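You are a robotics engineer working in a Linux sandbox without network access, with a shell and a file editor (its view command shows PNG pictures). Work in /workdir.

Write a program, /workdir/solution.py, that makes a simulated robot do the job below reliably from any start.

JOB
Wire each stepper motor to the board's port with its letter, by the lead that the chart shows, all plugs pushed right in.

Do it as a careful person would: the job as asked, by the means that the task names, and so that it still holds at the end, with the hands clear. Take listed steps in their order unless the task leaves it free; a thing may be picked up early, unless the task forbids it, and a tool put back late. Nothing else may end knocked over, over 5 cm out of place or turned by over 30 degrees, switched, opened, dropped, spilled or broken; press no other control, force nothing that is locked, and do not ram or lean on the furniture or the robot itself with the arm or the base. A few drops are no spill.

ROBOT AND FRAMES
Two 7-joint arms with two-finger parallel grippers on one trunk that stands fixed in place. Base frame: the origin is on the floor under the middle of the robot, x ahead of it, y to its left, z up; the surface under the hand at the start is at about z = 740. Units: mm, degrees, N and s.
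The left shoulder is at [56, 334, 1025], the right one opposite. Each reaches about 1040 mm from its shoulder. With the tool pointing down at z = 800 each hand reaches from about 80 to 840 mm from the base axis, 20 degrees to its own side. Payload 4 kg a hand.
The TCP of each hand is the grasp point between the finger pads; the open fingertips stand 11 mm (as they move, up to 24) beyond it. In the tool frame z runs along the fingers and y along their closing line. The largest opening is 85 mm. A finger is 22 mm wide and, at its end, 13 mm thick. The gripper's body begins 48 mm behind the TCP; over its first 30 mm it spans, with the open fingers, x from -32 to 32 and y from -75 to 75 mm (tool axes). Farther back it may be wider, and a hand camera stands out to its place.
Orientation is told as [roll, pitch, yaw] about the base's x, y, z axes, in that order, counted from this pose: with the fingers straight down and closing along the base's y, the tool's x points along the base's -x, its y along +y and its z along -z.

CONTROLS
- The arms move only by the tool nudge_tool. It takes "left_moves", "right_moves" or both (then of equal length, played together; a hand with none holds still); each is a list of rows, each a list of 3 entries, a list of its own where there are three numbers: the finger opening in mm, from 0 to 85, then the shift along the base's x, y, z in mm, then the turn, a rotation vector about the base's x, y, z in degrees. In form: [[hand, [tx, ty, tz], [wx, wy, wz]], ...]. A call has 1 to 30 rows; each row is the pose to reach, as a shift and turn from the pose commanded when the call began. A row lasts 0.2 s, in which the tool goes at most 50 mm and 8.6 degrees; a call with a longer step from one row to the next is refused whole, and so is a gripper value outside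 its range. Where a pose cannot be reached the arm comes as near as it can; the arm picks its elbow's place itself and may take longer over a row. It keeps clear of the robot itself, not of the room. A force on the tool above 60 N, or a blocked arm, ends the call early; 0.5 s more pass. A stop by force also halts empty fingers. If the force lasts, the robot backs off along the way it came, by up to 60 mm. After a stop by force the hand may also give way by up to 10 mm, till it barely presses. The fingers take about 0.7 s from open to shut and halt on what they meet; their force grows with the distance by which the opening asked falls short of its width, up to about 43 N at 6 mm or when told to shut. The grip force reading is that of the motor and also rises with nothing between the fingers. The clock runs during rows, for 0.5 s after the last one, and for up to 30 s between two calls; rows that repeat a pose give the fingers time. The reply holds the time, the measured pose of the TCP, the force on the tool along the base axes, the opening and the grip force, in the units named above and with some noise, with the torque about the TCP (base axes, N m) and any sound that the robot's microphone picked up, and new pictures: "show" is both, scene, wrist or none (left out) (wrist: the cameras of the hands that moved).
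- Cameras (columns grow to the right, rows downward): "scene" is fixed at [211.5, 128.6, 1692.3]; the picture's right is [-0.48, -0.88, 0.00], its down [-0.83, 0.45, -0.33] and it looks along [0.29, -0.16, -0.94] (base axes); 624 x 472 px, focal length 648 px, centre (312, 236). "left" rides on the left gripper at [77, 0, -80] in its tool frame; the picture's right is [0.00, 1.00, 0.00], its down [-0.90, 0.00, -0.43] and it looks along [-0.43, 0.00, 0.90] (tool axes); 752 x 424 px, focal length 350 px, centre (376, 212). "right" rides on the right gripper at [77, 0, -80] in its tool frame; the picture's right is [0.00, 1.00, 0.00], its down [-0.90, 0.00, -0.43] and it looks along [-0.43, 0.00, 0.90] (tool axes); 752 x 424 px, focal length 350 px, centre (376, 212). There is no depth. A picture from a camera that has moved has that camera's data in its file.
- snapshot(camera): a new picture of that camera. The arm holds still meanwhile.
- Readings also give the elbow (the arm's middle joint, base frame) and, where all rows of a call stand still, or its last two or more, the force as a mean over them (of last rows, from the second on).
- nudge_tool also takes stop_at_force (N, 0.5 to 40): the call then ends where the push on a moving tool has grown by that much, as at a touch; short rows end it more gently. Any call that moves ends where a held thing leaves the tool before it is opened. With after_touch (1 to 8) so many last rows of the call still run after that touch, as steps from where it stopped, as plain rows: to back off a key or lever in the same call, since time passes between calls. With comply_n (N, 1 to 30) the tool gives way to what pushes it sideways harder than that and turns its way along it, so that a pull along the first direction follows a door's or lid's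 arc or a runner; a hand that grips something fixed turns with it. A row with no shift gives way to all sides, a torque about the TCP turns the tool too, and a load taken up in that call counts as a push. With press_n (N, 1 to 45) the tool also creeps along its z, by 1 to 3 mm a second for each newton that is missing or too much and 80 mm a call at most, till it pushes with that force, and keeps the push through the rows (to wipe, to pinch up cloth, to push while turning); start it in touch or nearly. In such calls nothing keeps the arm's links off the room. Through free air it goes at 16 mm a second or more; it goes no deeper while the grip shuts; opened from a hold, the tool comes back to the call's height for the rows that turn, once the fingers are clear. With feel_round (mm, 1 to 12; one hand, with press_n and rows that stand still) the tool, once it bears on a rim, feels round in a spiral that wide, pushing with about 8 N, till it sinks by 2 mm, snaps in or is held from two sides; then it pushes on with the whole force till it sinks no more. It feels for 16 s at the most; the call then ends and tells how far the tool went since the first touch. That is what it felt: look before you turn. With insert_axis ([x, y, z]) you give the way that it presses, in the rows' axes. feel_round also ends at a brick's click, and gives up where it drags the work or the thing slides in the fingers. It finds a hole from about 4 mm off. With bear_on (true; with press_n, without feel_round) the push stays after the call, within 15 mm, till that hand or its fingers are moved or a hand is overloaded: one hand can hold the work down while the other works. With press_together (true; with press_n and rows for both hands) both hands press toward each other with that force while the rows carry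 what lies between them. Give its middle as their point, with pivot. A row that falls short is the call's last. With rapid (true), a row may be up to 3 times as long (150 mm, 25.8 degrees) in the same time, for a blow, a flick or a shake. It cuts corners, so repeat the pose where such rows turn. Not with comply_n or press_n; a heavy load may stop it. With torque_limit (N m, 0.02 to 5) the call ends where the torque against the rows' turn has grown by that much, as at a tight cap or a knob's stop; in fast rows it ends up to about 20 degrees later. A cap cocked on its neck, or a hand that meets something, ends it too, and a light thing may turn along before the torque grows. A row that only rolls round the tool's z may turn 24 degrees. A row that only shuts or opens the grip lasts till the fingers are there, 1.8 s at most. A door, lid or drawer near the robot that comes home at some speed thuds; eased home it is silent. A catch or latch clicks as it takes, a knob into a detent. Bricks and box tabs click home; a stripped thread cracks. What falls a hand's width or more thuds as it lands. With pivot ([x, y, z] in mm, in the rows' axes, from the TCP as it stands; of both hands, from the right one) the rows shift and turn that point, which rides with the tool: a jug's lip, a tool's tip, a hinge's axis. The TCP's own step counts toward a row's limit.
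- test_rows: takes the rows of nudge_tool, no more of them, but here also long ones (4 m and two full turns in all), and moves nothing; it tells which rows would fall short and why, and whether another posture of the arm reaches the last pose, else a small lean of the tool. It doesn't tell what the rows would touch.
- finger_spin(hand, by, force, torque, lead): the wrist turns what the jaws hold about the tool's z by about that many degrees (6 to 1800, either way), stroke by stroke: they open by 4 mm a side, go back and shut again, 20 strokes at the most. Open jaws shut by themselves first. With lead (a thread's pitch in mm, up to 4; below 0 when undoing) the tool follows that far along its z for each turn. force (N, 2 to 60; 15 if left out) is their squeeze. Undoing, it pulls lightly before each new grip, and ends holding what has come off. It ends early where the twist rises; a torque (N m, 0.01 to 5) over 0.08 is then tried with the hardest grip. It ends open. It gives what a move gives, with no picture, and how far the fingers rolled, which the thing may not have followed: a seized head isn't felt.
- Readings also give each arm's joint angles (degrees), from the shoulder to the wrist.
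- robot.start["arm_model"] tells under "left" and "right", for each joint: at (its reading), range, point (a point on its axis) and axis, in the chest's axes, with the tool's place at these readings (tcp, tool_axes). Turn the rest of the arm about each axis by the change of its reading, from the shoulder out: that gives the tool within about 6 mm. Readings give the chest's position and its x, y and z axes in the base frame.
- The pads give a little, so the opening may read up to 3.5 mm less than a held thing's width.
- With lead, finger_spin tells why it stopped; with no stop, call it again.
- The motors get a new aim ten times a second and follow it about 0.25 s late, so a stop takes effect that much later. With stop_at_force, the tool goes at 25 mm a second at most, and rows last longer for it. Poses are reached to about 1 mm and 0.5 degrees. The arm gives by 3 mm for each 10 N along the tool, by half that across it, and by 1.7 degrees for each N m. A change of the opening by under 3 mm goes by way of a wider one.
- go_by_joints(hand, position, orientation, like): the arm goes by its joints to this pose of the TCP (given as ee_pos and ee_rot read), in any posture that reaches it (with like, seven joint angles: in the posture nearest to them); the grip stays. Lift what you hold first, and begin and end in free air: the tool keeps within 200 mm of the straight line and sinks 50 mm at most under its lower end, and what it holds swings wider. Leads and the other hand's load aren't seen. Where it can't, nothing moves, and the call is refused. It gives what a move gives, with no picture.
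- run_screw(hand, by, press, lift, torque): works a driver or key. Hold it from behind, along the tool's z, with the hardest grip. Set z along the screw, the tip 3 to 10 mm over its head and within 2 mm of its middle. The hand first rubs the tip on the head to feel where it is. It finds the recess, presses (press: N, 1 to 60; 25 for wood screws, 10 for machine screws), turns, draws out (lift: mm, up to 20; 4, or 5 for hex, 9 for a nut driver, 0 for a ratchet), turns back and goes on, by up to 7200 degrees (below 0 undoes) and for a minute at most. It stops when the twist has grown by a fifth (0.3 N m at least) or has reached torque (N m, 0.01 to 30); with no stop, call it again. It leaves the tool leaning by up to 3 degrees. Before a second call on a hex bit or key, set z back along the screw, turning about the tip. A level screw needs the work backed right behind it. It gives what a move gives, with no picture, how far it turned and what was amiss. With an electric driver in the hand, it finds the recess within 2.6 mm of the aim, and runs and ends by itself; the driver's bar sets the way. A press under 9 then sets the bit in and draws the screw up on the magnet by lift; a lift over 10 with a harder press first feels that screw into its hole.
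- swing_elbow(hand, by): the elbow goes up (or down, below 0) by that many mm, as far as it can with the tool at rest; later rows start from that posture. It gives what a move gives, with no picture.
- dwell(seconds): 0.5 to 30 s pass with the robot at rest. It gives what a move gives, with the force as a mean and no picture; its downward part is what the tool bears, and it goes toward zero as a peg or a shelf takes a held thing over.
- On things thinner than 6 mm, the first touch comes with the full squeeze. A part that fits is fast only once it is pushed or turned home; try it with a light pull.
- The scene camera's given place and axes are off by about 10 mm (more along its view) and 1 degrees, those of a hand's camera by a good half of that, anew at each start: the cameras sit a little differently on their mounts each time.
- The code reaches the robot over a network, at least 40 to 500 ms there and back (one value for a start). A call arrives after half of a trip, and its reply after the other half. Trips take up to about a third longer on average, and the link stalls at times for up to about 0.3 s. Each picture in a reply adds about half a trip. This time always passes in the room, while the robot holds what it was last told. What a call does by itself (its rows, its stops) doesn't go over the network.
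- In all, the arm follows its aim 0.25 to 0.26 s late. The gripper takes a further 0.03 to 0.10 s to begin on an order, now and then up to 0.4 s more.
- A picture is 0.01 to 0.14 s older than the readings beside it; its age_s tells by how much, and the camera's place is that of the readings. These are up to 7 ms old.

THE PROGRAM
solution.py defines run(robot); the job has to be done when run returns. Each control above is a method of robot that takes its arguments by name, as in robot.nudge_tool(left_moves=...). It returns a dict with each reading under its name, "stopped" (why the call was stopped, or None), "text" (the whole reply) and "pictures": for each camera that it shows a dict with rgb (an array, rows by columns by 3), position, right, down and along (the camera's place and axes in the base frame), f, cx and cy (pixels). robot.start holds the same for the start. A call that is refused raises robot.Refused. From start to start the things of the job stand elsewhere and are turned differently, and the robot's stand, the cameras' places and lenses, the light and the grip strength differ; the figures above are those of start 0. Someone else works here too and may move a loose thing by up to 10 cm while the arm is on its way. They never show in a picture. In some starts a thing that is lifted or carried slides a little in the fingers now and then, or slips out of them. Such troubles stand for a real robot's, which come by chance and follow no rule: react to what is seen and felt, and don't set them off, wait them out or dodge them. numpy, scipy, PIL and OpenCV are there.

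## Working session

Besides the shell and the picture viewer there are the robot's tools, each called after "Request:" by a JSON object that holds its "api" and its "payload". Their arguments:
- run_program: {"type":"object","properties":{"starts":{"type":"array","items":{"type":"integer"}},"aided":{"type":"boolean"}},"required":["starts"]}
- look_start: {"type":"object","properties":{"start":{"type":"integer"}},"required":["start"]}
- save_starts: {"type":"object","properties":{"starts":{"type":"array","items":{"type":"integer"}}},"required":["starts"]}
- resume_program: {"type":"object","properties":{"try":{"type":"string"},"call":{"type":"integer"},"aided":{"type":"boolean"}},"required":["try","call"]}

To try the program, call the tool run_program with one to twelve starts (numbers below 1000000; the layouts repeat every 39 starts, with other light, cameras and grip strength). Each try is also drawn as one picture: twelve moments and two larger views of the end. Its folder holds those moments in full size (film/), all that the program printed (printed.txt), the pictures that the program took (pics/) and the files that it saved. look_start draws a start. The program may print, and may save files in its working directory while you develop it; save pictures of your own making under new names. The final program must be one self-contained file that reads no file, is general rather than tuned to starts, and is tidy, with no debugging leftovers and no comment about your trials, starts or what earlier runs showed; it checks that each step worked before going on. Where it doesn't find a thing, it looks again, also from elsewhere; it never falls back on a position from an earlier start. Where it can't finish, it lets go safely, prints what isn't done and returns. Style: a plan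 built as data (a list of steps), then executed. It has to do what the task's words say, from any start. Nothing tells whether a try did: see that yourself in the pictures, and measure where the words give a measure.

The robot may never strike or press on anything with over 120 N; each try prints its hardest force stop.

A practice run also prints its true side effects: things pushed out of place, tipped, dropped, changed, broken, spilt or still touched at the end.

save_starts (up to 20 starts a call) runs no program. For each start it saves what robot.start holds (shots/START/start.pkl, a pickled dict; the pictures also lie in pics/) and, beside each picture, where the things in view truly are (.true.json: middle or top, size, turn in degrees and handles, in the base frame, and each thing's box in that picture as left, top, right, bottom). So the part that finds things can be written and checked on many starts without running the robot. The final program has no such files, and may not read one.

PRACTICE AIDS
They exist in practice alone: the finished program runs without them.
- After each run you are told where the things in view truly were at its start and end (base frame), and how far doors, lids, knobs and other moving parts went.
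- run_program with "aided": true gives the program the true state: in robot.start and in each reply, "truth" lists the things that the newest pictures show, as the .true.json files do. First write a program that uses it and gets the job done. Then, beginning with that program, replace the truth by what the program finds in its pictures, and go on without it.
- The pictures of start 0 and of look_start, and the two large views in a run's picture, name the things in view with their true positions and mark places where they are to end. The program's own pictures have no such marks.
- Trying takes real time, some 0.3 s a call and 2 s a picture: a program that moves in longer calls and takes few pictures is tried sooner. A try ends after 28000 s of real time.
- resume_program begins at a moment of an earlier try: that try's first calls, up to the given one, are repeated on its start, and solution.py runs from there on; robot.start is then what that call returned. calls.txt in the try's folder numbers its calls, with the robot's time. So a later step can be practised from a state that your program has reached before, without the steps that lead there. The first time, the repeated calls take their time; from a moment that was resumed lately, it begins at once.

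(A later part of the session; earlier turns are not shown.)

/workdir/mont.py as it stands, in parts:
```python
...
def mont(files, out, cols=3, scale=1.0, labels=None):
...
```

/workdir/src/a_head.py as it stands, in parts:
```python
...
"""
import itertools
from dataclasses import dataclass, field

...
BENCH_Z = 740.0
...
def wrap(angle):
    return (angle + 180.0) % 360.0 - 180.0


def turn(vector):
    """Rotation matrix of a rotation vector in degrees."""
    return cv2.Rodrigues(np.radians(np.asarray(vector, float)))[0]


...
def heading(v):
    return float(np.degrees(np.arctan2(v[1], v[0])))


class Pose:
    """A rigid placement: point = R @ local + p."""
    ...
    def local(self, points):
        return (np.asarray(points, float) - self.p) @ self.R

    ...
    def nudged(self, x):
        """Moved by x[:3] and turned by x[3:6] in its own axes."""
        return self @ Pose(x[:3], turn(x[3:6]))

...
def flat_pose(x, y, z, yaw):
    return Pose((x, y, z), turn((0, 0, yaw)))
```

```bash
cd /workdir
cat > src/b_pic.py <<'E'
# ---------------------------------------------------------------- pictures

@dataclass
class Sight:
    """What ties a camera's pictures to the rig frame: the rig's pose and the error of the camera's mounting."""
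    rig: Pose = field(default_factory=lambda: Pose((0, 0, BENCH_Z)))
    mount: np.ndarray = field(default_factory=lambda: np.zeros(6))


class Picture:
    """One picture; its geometry works in the rig frame.  `opening` is that of the fingers in view."""

    def __init__(self, data, sight, opening=None, holding=False):
        self.sight, self.opening, self.holding = sight, opening, holding
        axes = np.stack([np.asarray(data[k], float) for k in ("right", "down", "along")], 1)
        self.stated = Pose(data["position"], Rotation.from_matrix(axes).as_matrix())
        self.f, self.centre = float(data["f"]), np.array([data["cx"], data["cy"]], float) - 0.5
        self.rgb = cv2.GaussianBlur(balanced(np.asarray(data["rgb"])), (0, 0), 0.7)
        self.size = np.array(self.rgb.shape[1::-1])

    @property
    def pose(self):
        return self.sight.rig.inverse() @ self.stated.nudged(self.sight.mount)

    def project(self, points, pose=None):
        q = (pose or self.pose).local(points)
        return self.centre + self.f * q[..., :2] / np.maximum(q[..., 2:], 1.0)

    def rays(self, pixels, pose=None):
        q = (np.asarray(pixels, float) - self.centre) / self.f
        return np.concatenate([q, np.ones_like(q[..., :1])], -1) @ (pose or self.pose).R.T

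    def on_level(self, pixels, z):
        rays, eye = self.rays(pixels), self.pose.p
        return eye + rays * ((z - eye[2]) / np.minimum(rays[..., 2:], -1e-3))

    def inside(self, pixels, margin=3):
        return np.all((pixels >= margin) & (pixels <= self.size - 1 - margin), -1)

    @cached_property
    def masks(self):
        hue, sat, val = cv2.split(cv2.cvtColor(self.rgb / 255.0, cv2.COLOR_RGB2HSV))
        masks = {
            "red": ((hue > 345) | (hue < 10)) & (sat > 0.45) & (val > 0.3),
            "yellow": (hue > 44) & (hue < 68) & (sat > 0.45) & (val > 0.22),
            "green": (hue > 100) & (hue < 143) & (sat > 0.35) & (val > 0.2),
            "blue": (hue > 205) & (hue < 235) & (sat > 0.42) & (val > 0.22),
            "orange": (hue > 12) & (hue < 28) & (sat > 0.68) & (val > 0.2),
            "wood": (hue > 26) & (hue < 43) & (sat > 0.3) & (sat < 0.7) & (val > 0.2),
            "circuit": (hue > 115) & (hue < 175) & (sat > 0.3) & (val > 0.1) & (val < 0.55),
            "white": (sat < 0.25) & (val > 1.15 * cv2.blur(val, (41, 41))),
            "black": val < 0.3,
        }
        return {name: mask.astype(np.float32) for name, mask in masks.items()}

    @cached_property
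    def open_view(self):
        """1 where the picture shows the room, 0 where the hand, or what it holds, may be in the way."""
        view = np.ones(self.rgb.shape[:2], np.float32)
        if self.opening is None:
            return view
        half, tip = self.opening / 2, finger_reach(self.opening)
        parts = [((-12, 12), (half - 1, half + 11), (tip - 40, tip + 2)),
                 ((-15, 15), (half - 3, half + 20), (tip - 62, tip - 30)),
                 ((-15, 15), (half + 10, half + 36), (tip - 62, tip - 42)),
                 ((-15, 15), (50, 72), (-60, -42))]
        if self.holding:
            parts.append(((-20, 28), (0, half), (tip - 14, tip + 4)))
        camera = CAMERA_IN_TOOL.nudged(self.sight.mount)
        for side, part in itertools.product((-1, 1), parts):
            corners = self.project(np.array(list(itertools.product(*part))) * (1, side, 1), camera)
            cv2.fillConvexPoly(view, cv2.convexHull(np.round(corners).astype(np.int32)), 0.0)
        return view


def balanced(rgb):
    """The picture as floats, scaled so that its greyish parts have no cast and a set brightness."""
    pixels = rgb[: rgb.shape[0] * 2 // 3: 4, ::4].reshape(-1, 3).astype(np.float32)
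    high = pixels.max(1)
    greyish = pixels[(high - pixels.min(1) < 0.25 * high) & (high > 55) & (high < 250)]
    grey = np.median(greyish, 0) if len(greyish) > 200 else np.full(3, 140.0)
    return (rgb * (140.0 / grey)).astype(np.float32)


def sample(image, pixels):
    """Bilinear samples of an image at an array of pixels; zero outside it."""
    flat = pixels.reshape(-1, 2)
    padded = np.zeros((len(flat) // 1024 * 1024 + 1024, 2), np.float32)
    padded[:len(flat)] = np.clip(flat, -9, 9999)
    out = cv2.remap(image, padded.reshape(-1, 1024, 2), None, cv2.INTER_LINEAR, borderMode=cv2.BORDER_CONSTANT)
    return out.reshape((-1,) + image.shape[2:])[:len(flat)].reshape(pixels.shape[:-1] + image.shape[2:])


def evidence(pictures, layers, points, unknown):
    """How much the pictures, one layer each, show at points in space; `unknown` where none sees them."""
    total, weight = 0.02 * unknown, 0.02
    for picture, layer in zip(pictures, layers):
        pixels = picture.project(points)
        seen = sample(picture.open_view, pixels)
        total, weight = total + seen * sample(layer, pixels), weight + seen
    return total / weight


E
cat > src/c_model.py <<'E'
# ---------------------------------------------------------------- shapes of the hand, the rig and the plugs

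COLOURS = ("red", "green", "blue", "yellow")
SHADES = {
    "white": (215, 215, 205), "slot": (35, 38, 45), "wood": (185, 145, 90), "orange": (190, 80, 25),
    "steel": (170, 172, 178), "black": (30, 30, 30), "circuit": (35, 85, 60), "bench": (135, 140, 142),
    "red": (195, 55, 50), "green": (65, 160, 75), "blue": (50, 100, 185), "yellow": (225, 200, 50),
}
SOCKET_X = (-195.0, -125.0, -54.0, -18.0, 18.0, 54.0, 125.0, 195.0)
MOTORS, PORTS = (0, 1, 6, 7), (2, 3, 4, 5)
SOCKET_Z = 40.0
SEATED_Y = -12.0                # a plug's middle when it is right in
ENTRY_Y = -20.5                 # and when its tip meets the socket's face
PLUG_HALF = np.array([12.0, 7.5, 6.5])
BOOT_END = -21.0
CABLE_RADIUS = 2.0
CABLE_LENGTH = 324.0
WRIST_BEHIND_TCP = 309.5
TOOL_DOWN = np.diag([-1.0, 1.0, -1.0])
CAMERA_IN_TOOL = Pose((77, 0, -80), Rotation.from_matrix([[0, -0.902, -0.431], [1, 0, 0], [0, -0.431, 0.902]]).as_matrix())


class Model:
    """Boxes (low corner, high corner, material, whether their edges are fitted) in a thing's own frame."""

    def __init__(self, boxes, spacing=3.0):
        self.low = np.array([b[0] for b in boxes], float)
        self.high = np.array([b[1] for b in boxes], float)
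        self.shade = np.array([SHADES[b[2]] for b in boxes], float)
        points, tangents, owners = [], [], []
        for (index, (low, high, _, fitted)), axis in itertools.product(enumerate(boxes), range(3)):
            length = high[axis] - low[axis]
            if not fitted or length < 3.0:
                continue
            inset = 0.15 if length < 60 else 0.04
            along = low[axis] + length * np.linspace(inset, 1 - inset, int(np.clip(length / spacing, 3, 30)))
            for point in itertools.product(*[along if k == axis else (low[k], high[k]) for k in range(3)]):
                points.append(point)
                tangents.append(np.eye(3)[axis])
                owners.append(index)
        self.points, self.tangents, self.owners = np.array(points), np.array(tangents), np.array(owners)

    def cast(self, eye, rays):
        """For each ray: how far it goes, the box that it meets (-1 for none) and the axis of the face."""
        inverse = (1.0 / np.where(abs(rays) < 1e-9, 1e-9, rays))[:, None]
        a, b = (self.low - eye) * inverse, (self.high - eye) * inverse
        enter = np.minimum(a, b)
        near = enter.max(-1)
        near = np.where((near < np.maximum(a, b).min(-1)) & (near > 0), near, np.inf)
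        box, row = near.argmin(1), np.arange(len(rays))
        return near[row, box], np.where(np.isfinite(near[row, box]), box, -1), enter[row, box].argmax(-1)

    def meets(self, points, margin):
        near = points[np.all((points > self.low.min(0) - margin) & (points < self.high.max(0) + margin), 1), None]
        return bool(np.any(np.all((near > self.low - margin) & (near < self.high + margin), -1)))


def block(x, half_x, y0, y1, z0, z1, material, fitted=False):
    return (x - half_x, y0, z0), (x + half_x, y1, z1), material, fitted


def rig_boxes():
    boxes = [block(0, 239.5, -1.2, 98.3, -5, 12.3, "wood", True),
             block(0, 79.9, 3.2, 88.1, 29.5, 31.1, "circuit", True),
             block(0, 75, 0, 3, 12, 33.3, "black")]
    for index, x in enumerate(SOCKET_X):
        boxes.append(block(x, 6.4, -0.02, 0, SOCKET_Z - 3.13, SOCKET_Z + 3.13, "slot", True))
        if index in MOTORS:
            boxes += [block(x, 10.54, 0, 14.6, 30.9, 48.3, "white", True),
                      block(x, 24.5, 10.2, 57.3, 12, 30.2, "orange", True),
                      block(x, 21, 12, 54, 30, 39, "steel"), block(x, 21, 12, 54, 39, 65, "black"),
                      block(x, 21, 12, 54, 65, 74, "steel"), block(x, 8, 25, 41, 74, 96, "steel"),
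                      block(x, 10, 11.9, 12, 48, 67, "white")]
        else:
            boxes += [block(x, 10.54, 0, 15.3, 31.4, 48.9, "white", True),
                      block(x, 10.2, -0.02, 0, 11, 32.8, "white", True),
                      block(x, 8, 26, 44, 31, 46, "black")]
    return boxes


def plug_model(colour):
    return Model([((-11.7, -7.2, -6.2), (11.7, 7.2, 6.2), colour, True),
                  ((11.7, -5.5, -2.2), (19.9, 5.5, 2.2), "white", True),
                  ((BOOT_END, -3.4, -3.4), (-11.7, 3.4, 3.4), "black", False),
                  ((-45, -3, -3), (BOOT_END, 3, 3), colour, False)], 1.5)


RIG = Model(rig_boxes() + [block(0, 900, -400, 400, -20, 0, "bench")])
PLUGS = {colour: plug_model(colour) for colour in COLOURS}


def finger_reach(opening):
    """How far the fingertips stand beyond the TCP."""
    return float(np.interp(opening, (15, 20, 30, 40, 50, 70, 85), (24.3, 24.1, 23.6, 22.6, 21.1, 16.4, 11.0)))


@lru_cache
def hand_points(opening):
    """Points on the outside of the hand, its camera and the wrist, in the tool frame."""
    tip, half = finger_reach(opening), opening / 2
    outline = np.array([(-200, 48, 48), (-140, 48, 48), (-85, 70, 40), (-48, max(68, half + 33), 32),
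                        (tip - 46, half + 36, 20), (tip - 29, half + 13, 12), (tip - 8, half + 13, 11), (tip, half + 9, 11)])
    points = []
    for z in np.r_[np.arange(tip, -90, -4.0), np.arange(-95, -200, -15.0)]:
        wide, deep = (np.interp(z, outline[:, 0], outline[:, k]) for k in (1, 2))
        for side, share in itertools.product((-1, 1), np.linspace(-1, 1, 5)):
            points += [(share * min(deep, 14), side * wide, z), (side * deep, share * min(wide, 42), z)]
    points += itertools.product((60, 80, 100), (-20, 0, 20), (-68, -90, -115))
    points += itertools.product((60, 100, 135), (-45, 0, 45), (-150, -200))
    return np.array(points)


E
cat > src/d_fit.py <<'E'
# ---------------------------------------------------------------- fitting shapes to the edges in pictures

def expected_edges(picture, model, pose, margin):
    """The model's edge points that the picture should show: points, pixels, normals and the step in colour."""
    view = pose.inverse() @ picture.pose
    pixels = picture.project(model.points, view)
    keep = picture.inside(pixels, margin) & (view.local(model.points)[:, 2] > 30)
    keep[keep] = model.cast(view.p, model.points[keep] - view.p)[0] > 0.997
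    points, pixels, owners = model.points[keep], pixels[keep], model.owners[keep]
    along = picture.project(points + model.tangents[keep], view) - pixels
    normals = along[:, ::-1] * (1, -1) / np.maximum(np.linalg.norm(along, axis=1, keepdims=True), 1e-6)
    shades, faces = [], []
    for offset in (-0.8, 0.8, -2.0, 2.0):
        _, box, axis = model.cast(view.p, picture.rays(pixels + offset * normals, view))
        light = np.where(abs(pose.R[2, axis]) > 0.7, 1.0, 0.55)
        shades.append(np.where(box[:, None] >= 0, model.shade[box] * light[:, None], 0.8 * np.array(SHADES["bench"])))
        faces.append(np.where(box >= 0, box * 3 + axis, -1))
    steps = shades[1] - shades[0]
    keep = (faces[0] == faces[2]) & (faces[1] == faces[3]) & ((faces[0] // 3 == owners) | (faces[1] // 3 == owners))
    keep &= np.linalg.norm(steps, axis=1) > 55
    return points[keep], pixels[keep], normals[keep], steps[keep]


def step_strength(change, steps):
    """How well changes of colour (point, place, channel) agree with each point's expected step."""
    agree = np.einsum("nkc,nc->nk", change, steps / np.linalg.norm(steps, axis=1, keepdims=True))
    return agree - 0.5 * np.sqrt(np.maximum(np.square(change).sum(-1) - agree ** 2, 0))


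def match_edges(picture, model, pose, reach, search=0, in_hand=False):
    """Finds the model's edges within `reach` pixels, after the best common shift of up to `search` pixels.

    Returns the model's points, the edges' normals, the pixels found, and how many were looked for.
    """
    points, pixels, normals, steps = expected_edges(picture, model, pose, reach + 4)
    if not in_hand:
        free = np.min([sample(picture.open_view, pixels + k * normals) for k in (-reach, 0, reach)], 0) > 0.5
        points, pixels, normals, steps = points[free], pixels[free], normals[free], steps[free]
    if len(points) == 0:
        return points, normals, pixels, 0
    if search:
        shifts = np.array(list(itertools.product(np.arange(-search, search + 0.1, 1.5), repeat=2)))
        some = slice(None, None, len(points) // 400 + 1)
        at, across = pixels[some, None] + shifts, 1.5 * normals[some, None]
        change = sample(picture.rgb, at + across) - sample(picture.rgb, at - across)
        pixels = pixels + shifts[np.clip(step_strength(change, steps[some]), -10, 50).sum(0).argmax()]
    offsets = np.arange(-reach - 1.0, reach + 1.01, 0.5)
    line = pixels[:, None] + offsets[:, None] * normals[:, None]
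    profile = sum(sample(picture.rgb, line + s * normals[:, None, ::-1] * (1, -1)) for s in (-1, 0, 1)) / 3
    slope = step_strength(profile[:, 2:] - profile[:, :-2], steps)
    peaks = (slope[:, 1:-1] >= slope[:, :-2]) & (slope[:, 1:-1] > slope[:, 2:])
    nearness = np.exp(-0.5 * (offsets[2:-2] / (1.2 * reach)) ** 2)
    best, row = (slope[:, 1:-1] * peaks * nearness).argmax(1), np.arange(len(points))
    a, b, c = slope[row, best], slope[row, best + 1], slope[row, best + 2]
    shift = offsets[best + 2] + 0.25 * (a - c) / np.minimum(a - 2 * b + c, -1e-6)
    good = peaks[row, best] & (b > np.maximum(0.05 * np.linalg.norm(steps, axis=1), 4.0))
    return points[good], normals[good], (pixels + shift[:, None] * normals)[good], len(points)


def edge_errors(picture, pose, match):
    points, normals, found, _ = match
    return ((picture.project(pose(points)) - found) * normals).sum(1)


def agreement(picture, pose, match):
    """The share of the edges looked for that lie where the pose puts them."""
    return float(np.sum(abs(edge_errors(picture, pose, match)) < 1.0)) / max(match[3], 12)


def solve(errors, start, prior):
    """Robust least squares on pixel errors, with a Gaussian prior given as its scaled residuals."""
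    def residuals(x):
        e = errors(x)
        return np.r_[0.7 * np.sign(e) * np.sqrt(np.log1p((e / 0.7) ** 2)), prior(x)]
    return least_squares(residuals, start, diff_step=None, max_nfev=15).x


def fit_pose(pictures, model, pose, spread, search=0, in_hand=False):
    """Refines a thing's pose, trusted to `spread` along and about its own axes; also each picture's agreement."""
    x, spread = np.zeros(6), np.asarray(spread, float)
    for reach in (3, 2, 2):
        matches = [match_edges(p, model, pose.nudged(x), reach, search, in_hand) for p in pictures]
        x = solve(lambda x: np.concatenate([edge_errors(p, pose.nudged(x), m) for p, m in zip(pictures, matches)]),
                  x, lambda x: x / spread)
        search = 0
    return pose.nudged(x), [agreement(p, pose.nudged(x), m) for p, m in zip(pictures, matches)]


def spot_rig(pictures, centre, extent, cell, yaws):
    """Rough pose of the rig in the pictures' frame, from its plan view of wood, orange and circuit board."""
    xs, ys = (np.arange(c - extent, c + extent, cell) for c in centre)
    grid = np.stack(np.meshgrid(xs, ys, [22.0], indexing="ij"), -1)[:, :, 0]
    seen = sum(sample(np.dstack([p.masks[k] for k in ("wood", "orange", "circuit")]), p.project(grid)) for p in pictures)
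    seen = np.sqrt(cv2.GaussianBlur(seen, (0, 0), 1.0))
    half = int(290 / cell)
    span = np.arange(-half, half + 1) * cell
    around = np.stack(np.meshgrid(span, span, [0.0], indexing="ij"), -1)[:, :, 0]
    best = (-1.0, None)
    for yaw in yaws:
        x, y, _ = np.moveaxis(flat_pose(0, 0, 0, yaw).local(around), -1, 0)
        plank = (abs(x) < 240) & (y > -4) & (y < 98)
        circuit = (abs(x) < 81) & (y > 10) & (y < 92)
        mounts = (abs(abs(abs(x) - 160) - 35) < 26) & (y > 5) & (y < 58)
        plan = np.dstack([plank & ~circuit & ~mounts, mounts, circuit]).astype(np.float32)
        margin = (abs(x) < 270) & (y > -35) & (y < 130)
        plan -= margin[..., None] * plan.sum((0, 1)) / margin.sum()
        match = cv2.matchTemplate(seen, plan, cv2.TM_CCORR) / np.square(plan).sum()
        i, j = np.unravel_index(match.argmax(), match.shape)
        if match[i, j] > best[0]:
            best = (float(match[i, j]), flat_pose(xs[i + half], ys[j + half], 0, yaw))
    return best


def calibrate(sight, pictures):
    """Fits the rig's pose and the camera's mounting to the pictures, of which the last is new; their agreements."""
    for reach, search in ((5, 21), (5, 0), (3, 0), (2, 0)):
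        rig = sight.rig
        matches = [match_edges(p, RIG, Pose(), reach, search if p is pictures[-1] else 0) for p in pictures]

        def errors(x):
            sight.rig, sight.mount = rig @ flat_pose(x[0], x[1], 0, x[2]), x[3:]
            return np.concatenate([edge_errors(p, Pose(), m) for p, m in zip(pictures, matches)]) / (reach / 2)

        errors(solve(errors, np.r_[0, 0, 0, sight.mount], lambda x: x[3:] / (5, 5, 7, 0.6, 0.6, 0.6)))
    return [agreement(p, Pose(), m) for p, m in zip(pictures, matches)]


E
rm src/d_coarse.py
sed -i 's/^import itertools$/import itertools/; s/^from dataclasses import dataclass, field$/from dataclasses import dataclass, field\nfrom functools import cached_property, lru_cache/; /^HANDS = /d' src/a_head.py
cat > src/e_leads.py <<'E'
# ---------------------------------------------------------------- finding the leads

TRACE_STEP = 8.0


@dataclass
class Plug:
    colour: str
    pose: Pose
    score: float
    cable: np.ndarray = None    # points along its half of the lead, from the boot on

    @property
    def yaw(self):
        """Its heading, counted so that turning it to 90 never takes the wrist past its stop."""
        return wrap(heading(self.pose.R[:, 0]) - 90) + 90

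    @property
    def lies_flat(self):
        return abs(self.pose.R[2, 1]) < np.sin(np.radians(30))

    @property
    def socket(self):
        """The socket that it is in, right in or not."""
        x, y, z = self.pose.p
        index = int(np.argmin(abs(np.array(SOCKET_X) - x)))
        is_in = abs(x - SOCKET_X[index]) < 5 and abs(z - SOCKET_Z) < 6 and -24 < y < -6 and abs(self.yaw - 90) < 20
        return index if is_in else None

    def body_points(self):
        return self.pose(list(itertools.product(np.linspace(-10, 18, 8), (-5.5, 0, 5.5), (-4.5, 4.5))))


def plug_seeds(picture, colour):
    """Pixels where a patch of the colour, over the work area, is too wide to be a cable."""
    mask = cv2.morphologyEx(picture.masks[colour].astype(np.uint8), cv2.MORPH_CLOSE, np.ones((3, 3), np.uint8))
    width = cv2.GaussianBlur(cv2.distanceTransform(mask, cv2.DIST_L2, 5), (0, 0), 1.5)
    rows, columns = np.nonzero((width >= cv2.dilate(width, np.ones((9, 9), np.uint8))) & (width > 1.5))
    pixels = np.stack([columns, rows], 1).astype(float)
    places = picture.on_level(pixels, 10.0)
    half_width = width[rows, columns] * picture.pose.local(places)[:, 2] / picture.f
    keep = (half_width > 3.2) & (half_width < 20) & (abs(places[:, 0]) < 420) & (places[:, 1] < 90) & (places[:, 1] > -330)
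    return pixels[keep][np.argsort(-half_width[keep])][:8]


def plug_likeness(pictures, colour, places, yaws):
    """How much the pictures look like a level plug at each place (rows) with each yaw (columns)."""
    parts = ((colour, 1.0, list(itertools.product((-9, -4.5, 0, 4.5, 9), (-4.5, 0, 4.5), (6,))) + [(-7, 0, -3), (7, 0, -3)]),
             (colour, -0.6, list(itertools.product((-8, 0, 8), (-13, 13), (0,))) + [(18, -4, 0), (18, 4, 0)]),
             ("white", 0.4, list(itertools.product((15.5, 18), (-1.5, 1.5), (2,)))),
             ("black", 0.4, [(-15.5, 0, 1.5), (-18, 0, 1.5)]))
    turns = np.array([turn((0, 0, yaw)) for yaw in yaws])
    score = 0.0
    for name, weight, points in parts:
        spots = places[:, None, None] + np.einsum("aij,nj->ani", turns, np.array(points, float))
        score = score + weight * evidence(pictures, [p.masks[name] for p in pictures], spots, 0.3).mean(-1)
    return score


def search_plug(pictures, colour, centres, radius):
    """The likeliest level pose of a plug near any of some places, and its likeness."""
    for step, yaws in ((radius / 2, np.arange(0, 360, 15.0)), (1.0, np.arange(-12, 12.1, 4.0))):
        if step == 1.0:
            yaws, offsets = yaws + yaw, itertools.product(np.arange(-3, 3.1), np.arange(-3, 3.1), (-4, -2, 0, 2, 4))
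        else:
            offsets = itertools.product(step * np.arange(-2, 3), step * np.arange(-2, 3), (0,))
        places = (centres[:, None] + np.array(list(offsets))).reshape(-1, 3)
        places = places[places[:, 2] > 6.0]
        score = plug_likeness(pictures, colour, places, yaws) - 0.002 * places[:, 2:]
        i, j = np.unravel_index(score.argmax(), score.shape)
        centres, yaw = places[i:i + 1], yaws[j]
    return flat_pose(*centres[0], yaw), float(score[i, j])


def fit_plug(pictures, colour, level):
    """A plug's pose from a rough level one, as it lies flat or on its side, and each picture's agreement."""
    fits = [fit_pose(pictures, PLUGS[colour], level.nudged((0, 0, 0, roll, 0, 0)), (3, 3, 3, 5, 5, 5)) for roll in (0, 90)]
    return fits[1] if np.mean(fits[1][1]) > np.mean(fits[0][1]) + 0.03 else fits[0]


def find_plugs(pictures, colour):
    """The plugs of one colour, two at the most."""
    found = []
    for picture in pictures:
        for pixel in plug_seeds(picture, colour):
            if any(s > 1.2 and np.linalg.norm(picture.project(p.p) - pixel) < 12 for p, s in found):
                continue
            centres = np.array([picture.on_level(pixel, z) for z in (6.5, 13, 20, 27, 34, SOCKET_Z, 47, 56)])
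            found.append(search_plug(pictures, colour, centres, 5.0))
    plugs = []
    for level, score in sorted(found, key=lambda f: -f[1]):
        if score > 0.85 and len(plugs) < 2 and all(np.linalg.norm(level.p - p.pose.p) > 16 for p in plugs):
            plugs.append(Plug(colour, fit_plug(pictures, colour, level)[0], score))
    for plug in plugs:
        plug.cable = trace_cable(pictures, plug, CABLE_LENGTH / len(plugs))
    return plugs


def trace_cable(pictures, plug, length):
    """Follows a cable in space from a plug's boot, by a beam search over smooth curves."""
    layers = [cv2.GaussianBlur(p.masks[plug.colour], (0, 0), 1.6) for p in pictures]
    paths, scores = plug.pose([(BOOT_END, 0, 0)])[None], np.zeros(1)
    back = -plug.pose.R[:, 0]
    angles = np.array([[np.arctan2(back[1], back[0]), np.arcsin(back[2])]])
    bends = np.radians(list(itertools.product((-22, -14, -8, -3, 0, 3, 8, 14, 22), (-8, 0, 8))))
    for _ in range(int(np.ceil(length / TRACE_STEP))):
        parent = np.repeat(np.arange(len(paths)), len(bends))
        bend = np.tile(bends, (len(paths), 1))
        yaw, pitch = (angles[parent] + bend).T
        last = paths[parent, -1]
        pitch = np.maximum(pitch, np.arcsin(np.clip((CABLE_RADIUS - last[:, 2]) / TRACE_STEP, -1, 1)))
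        ahead = last + TRACE_STEP * np.stack([np.cos(yaw) * np.cos(pitch), np.sin(yaw) * np.cos(pitch), np.sin(pitch)], 1)
        seen = evidence(pictures, layers, np.stack([ahead, (ahead + last) / 2]), 0.3).mean(0)
        score = scores[parent] + seen - 1.2 * bend[:, 0] ** 2 - 2.5 * bend[:, 1] ** 2 - 0.003 * ahead[:, 2]
        order = np.argsort(-score)
        cells = np.round(np.c_[ahead / (1.5, 1.5, 2.5), yaw / 0.12][order]).astype(int)
        order = order[np.sort(np.unique(cells, axis=0, return_index=True)[1])[:150]]
        paths = np.concatenate([paths[parent[order]], ahead[order, None]], 1)
        scores, angles = score[order], np.stack([yaw, pitch], 1)[order]
    return paths[0]


def densely(points, count=4):
    at = np.arange((len(points) - 1) * count + 1) / count
    return np.stack([np.interp(at, np.arange(len(points)), points[:, k]) for k in range(3)], 1)


def lead_points(plugs):
    """Points, each good for a cable's radius, that fill the given plugs and their cables."""
    return np.concatenate([np.zeros((0, 3))] + [part for p in plugs for part in (densely(p.cable), p.body_points())])


def lies_under(pictures, lower, upper):
    """Whether the lead with the plugs `lower` passes under the one with the plugs `upper` more than over it."""
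    votes = 0.0
    for a, b in itertools.product(lower, upper):
        mine, other = (densely(np.r_[p.pose([(15, 0, 0), (0, 0, 0)]), p.cable], 6) for p in (a, b))
        gaps = np.linalg.norm(mine[:, None, :2] - other[None, :, :2], axis=2)
        spots = mine[gaps.min(1) < 1.5]
        if len(spots):
            shown = [evidence(pictures, [p.masks[q.colour] for p in pictures], spots, 0.0).mean() for q in (a, b)]
            votes += shown[1] - shown[0]
    return votes > 0.15


E
cat > lib.py <<'E'
import glob,pickle,json,time
for f in sorted(glob.glob('/workdir/src/*.py')): exec(compile(open(f).read(),f,'exec'))
def start_data(i): return pickle.load(open(f'/workdir/shots/{i}/start.pkl','rb'))
def truth(i):
    T={}
    for c in ['scene','left','right']:
        for t in json.load(open(f'/workdir/shots/{i}/pics/000_{c}.true.json'))['things']:
            T[(t['name'],tuple(t.get('centre',t.get('top',()))))]=t
    return list(T.values())
def load_data(path):
    c=json.load(open(path.replace('.png','.json'))); c['rgb']=cv2.imread(path)[:,:,::-1].copy(); return c
def load_pic(path,sight,opening=None,holding=False): return Picture(load_data(path),sight,opening,holding)
def bgr(p): return np.clip(p.rgb[:,:,::-1],0,255).astype(np.uint8).copy()
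def eul(P): return Rotation.from_matrix(P.R).as_euler('xyz',degrees=True).round(1)
def draw(p,plugs,s=2):
    im=cv2.resize(bgr(p),None,fx=s,fy=s); im=(im*(0.6+0.4*cv2.resize(p.open_view,None,fx=s,fy=s))[...,None]).astype(np.uint8)
    I=lambda q:tuple(np.round((q+.5)*s-.5).astype(int).tolist())
    for pl in plugs:
        for q in expected_edges(p,PLUGS[pl.colour],pl.pose,1)[1]: cv2.circle(im,I(q),0,(255,0,255),-1)
        if pl.cable is not None:
            for q,w in zip(p.project(pl.cable),pl.cable): cv2.circle(im,I(q),1+int(w[2]/10),(255,255,255),1)
    return im
E
cat > t2.py <<'E'
from lib import *
from mont import mont
d='runs/005_start0/pics/'
Rr=sorted(glob.glob(d+'*right.png'))[1:]; ops=[85,85,30,30,30,30,30,85,85,85,85,85]
S=Sight(); s=start_data(0); t=time.time()
sc,rig=spot_rig([Picture(s['pictures'][c],S) for c in ('left','right')],(600,0),950,8.0,np.arange(-180,0,3.)); print(sc,rig.p,eul(rig),time.time()-t)
S.rig=S.rig@rig
P=[load_pic(Rr[k],S,ops[k]) for k in (0,9,10,1,8,7)]
sc,rig=spot_rig(P[:1],(0,0),330,3.0,np.arange(-5,5.1,1)); S.rig=S.rig@rig; print(sc,S.rig.p,eul(S.rig),time.time()-t)
for n in range(1,7):
    a=calibrate(S,P[:n]); print(np.round(a,2),S.rig.p.round(2),eul(S.rig)[2],S.mount.round(2),round(time.time()-t,1))
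V=[P[0],load_pic(Rr[11],S,85),P[1]];al=[]
for c in COLOURS:
    for p in find_plugs(V,c): print(c,S.rig(p.pose.p).round(1),eul(S.rig@p.pose),round(p.score,2),round(time.time()-t,1)); al.append(p)
mont([draw(p,al) for p in V[:2]],'v/a.png',1,0.8)
E
python3 t2.py
```

```text
0.5025310516357422 [570. 122.   0.] [  0.   0. -45.] 1.714935064315796
0.43847253918647766 [570.         117.75735931 740.        ] [  0.   0. -45.] 2.207545042037964
[0.88] [573.56 123.88 740.  ] -44.7 [ 0.   -0.42  1.73 -0.31  0.43  0.21] 2.7
[0.88 0.89] [574.74 123.02 740.  ] -44.7 [-1.54 -1.09  1.81 -0.47  0.45  0.18] 3.3
[0.88 0.89 0.87] [574.81 122.45 740.  ] -44.8 [-1.15 -1.57  1.76 -0.51  0.31  0.3 ] 4.1
[0.88 0.89 0.87 0.88] [574.88 122.4  740.  ] -44.9 [-1.13 -1.51  1.7  -0.5   0.3   0.34] 4.8
[0.88 0.89 0.86 0.89 0.92] [574.95 122.37 740.  ] -44.9 [-1.19 -1.8   1.64 -0.56  0.29  0.39] 6.0
[0.88 0.89 0.86 0.89 0.91 0.85] [574.9  122.38 740.  ] -44.9 [-1.25 -1.64  1.66 -0.52  0.31  0.38] 7.3
red [486.7 140.4 746.9] [  0.8   2.4 120.2] 1.77 8.2
red [ 658.9 -180.3  748.1] [  0.2   0.6 -60.9] 1.74 8.2
green [421.3  81.7 746.3] [ -4.    0.8 125.2] 1.77 8.9
green [ 629.3 -219.4  745.2] [  1.7  -0.5 -55.4] 1.71 8.9
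blue [645.5 -45.9 746.6] [  0.1  -0.4 -46.6] 1.77 9.8
blue [399.3 225.4 745.2] [ 1.000e-01 -4.000e-01  1.317e+02] 1.77 9.8
yellow [ 563.4 -112.   746.7] [  2.1   0.1 -64.4] 1.76 10.4
yellow [337.6 170.5 746. ] [ -2.   -0.5 138. ] 1.75 10.4
```

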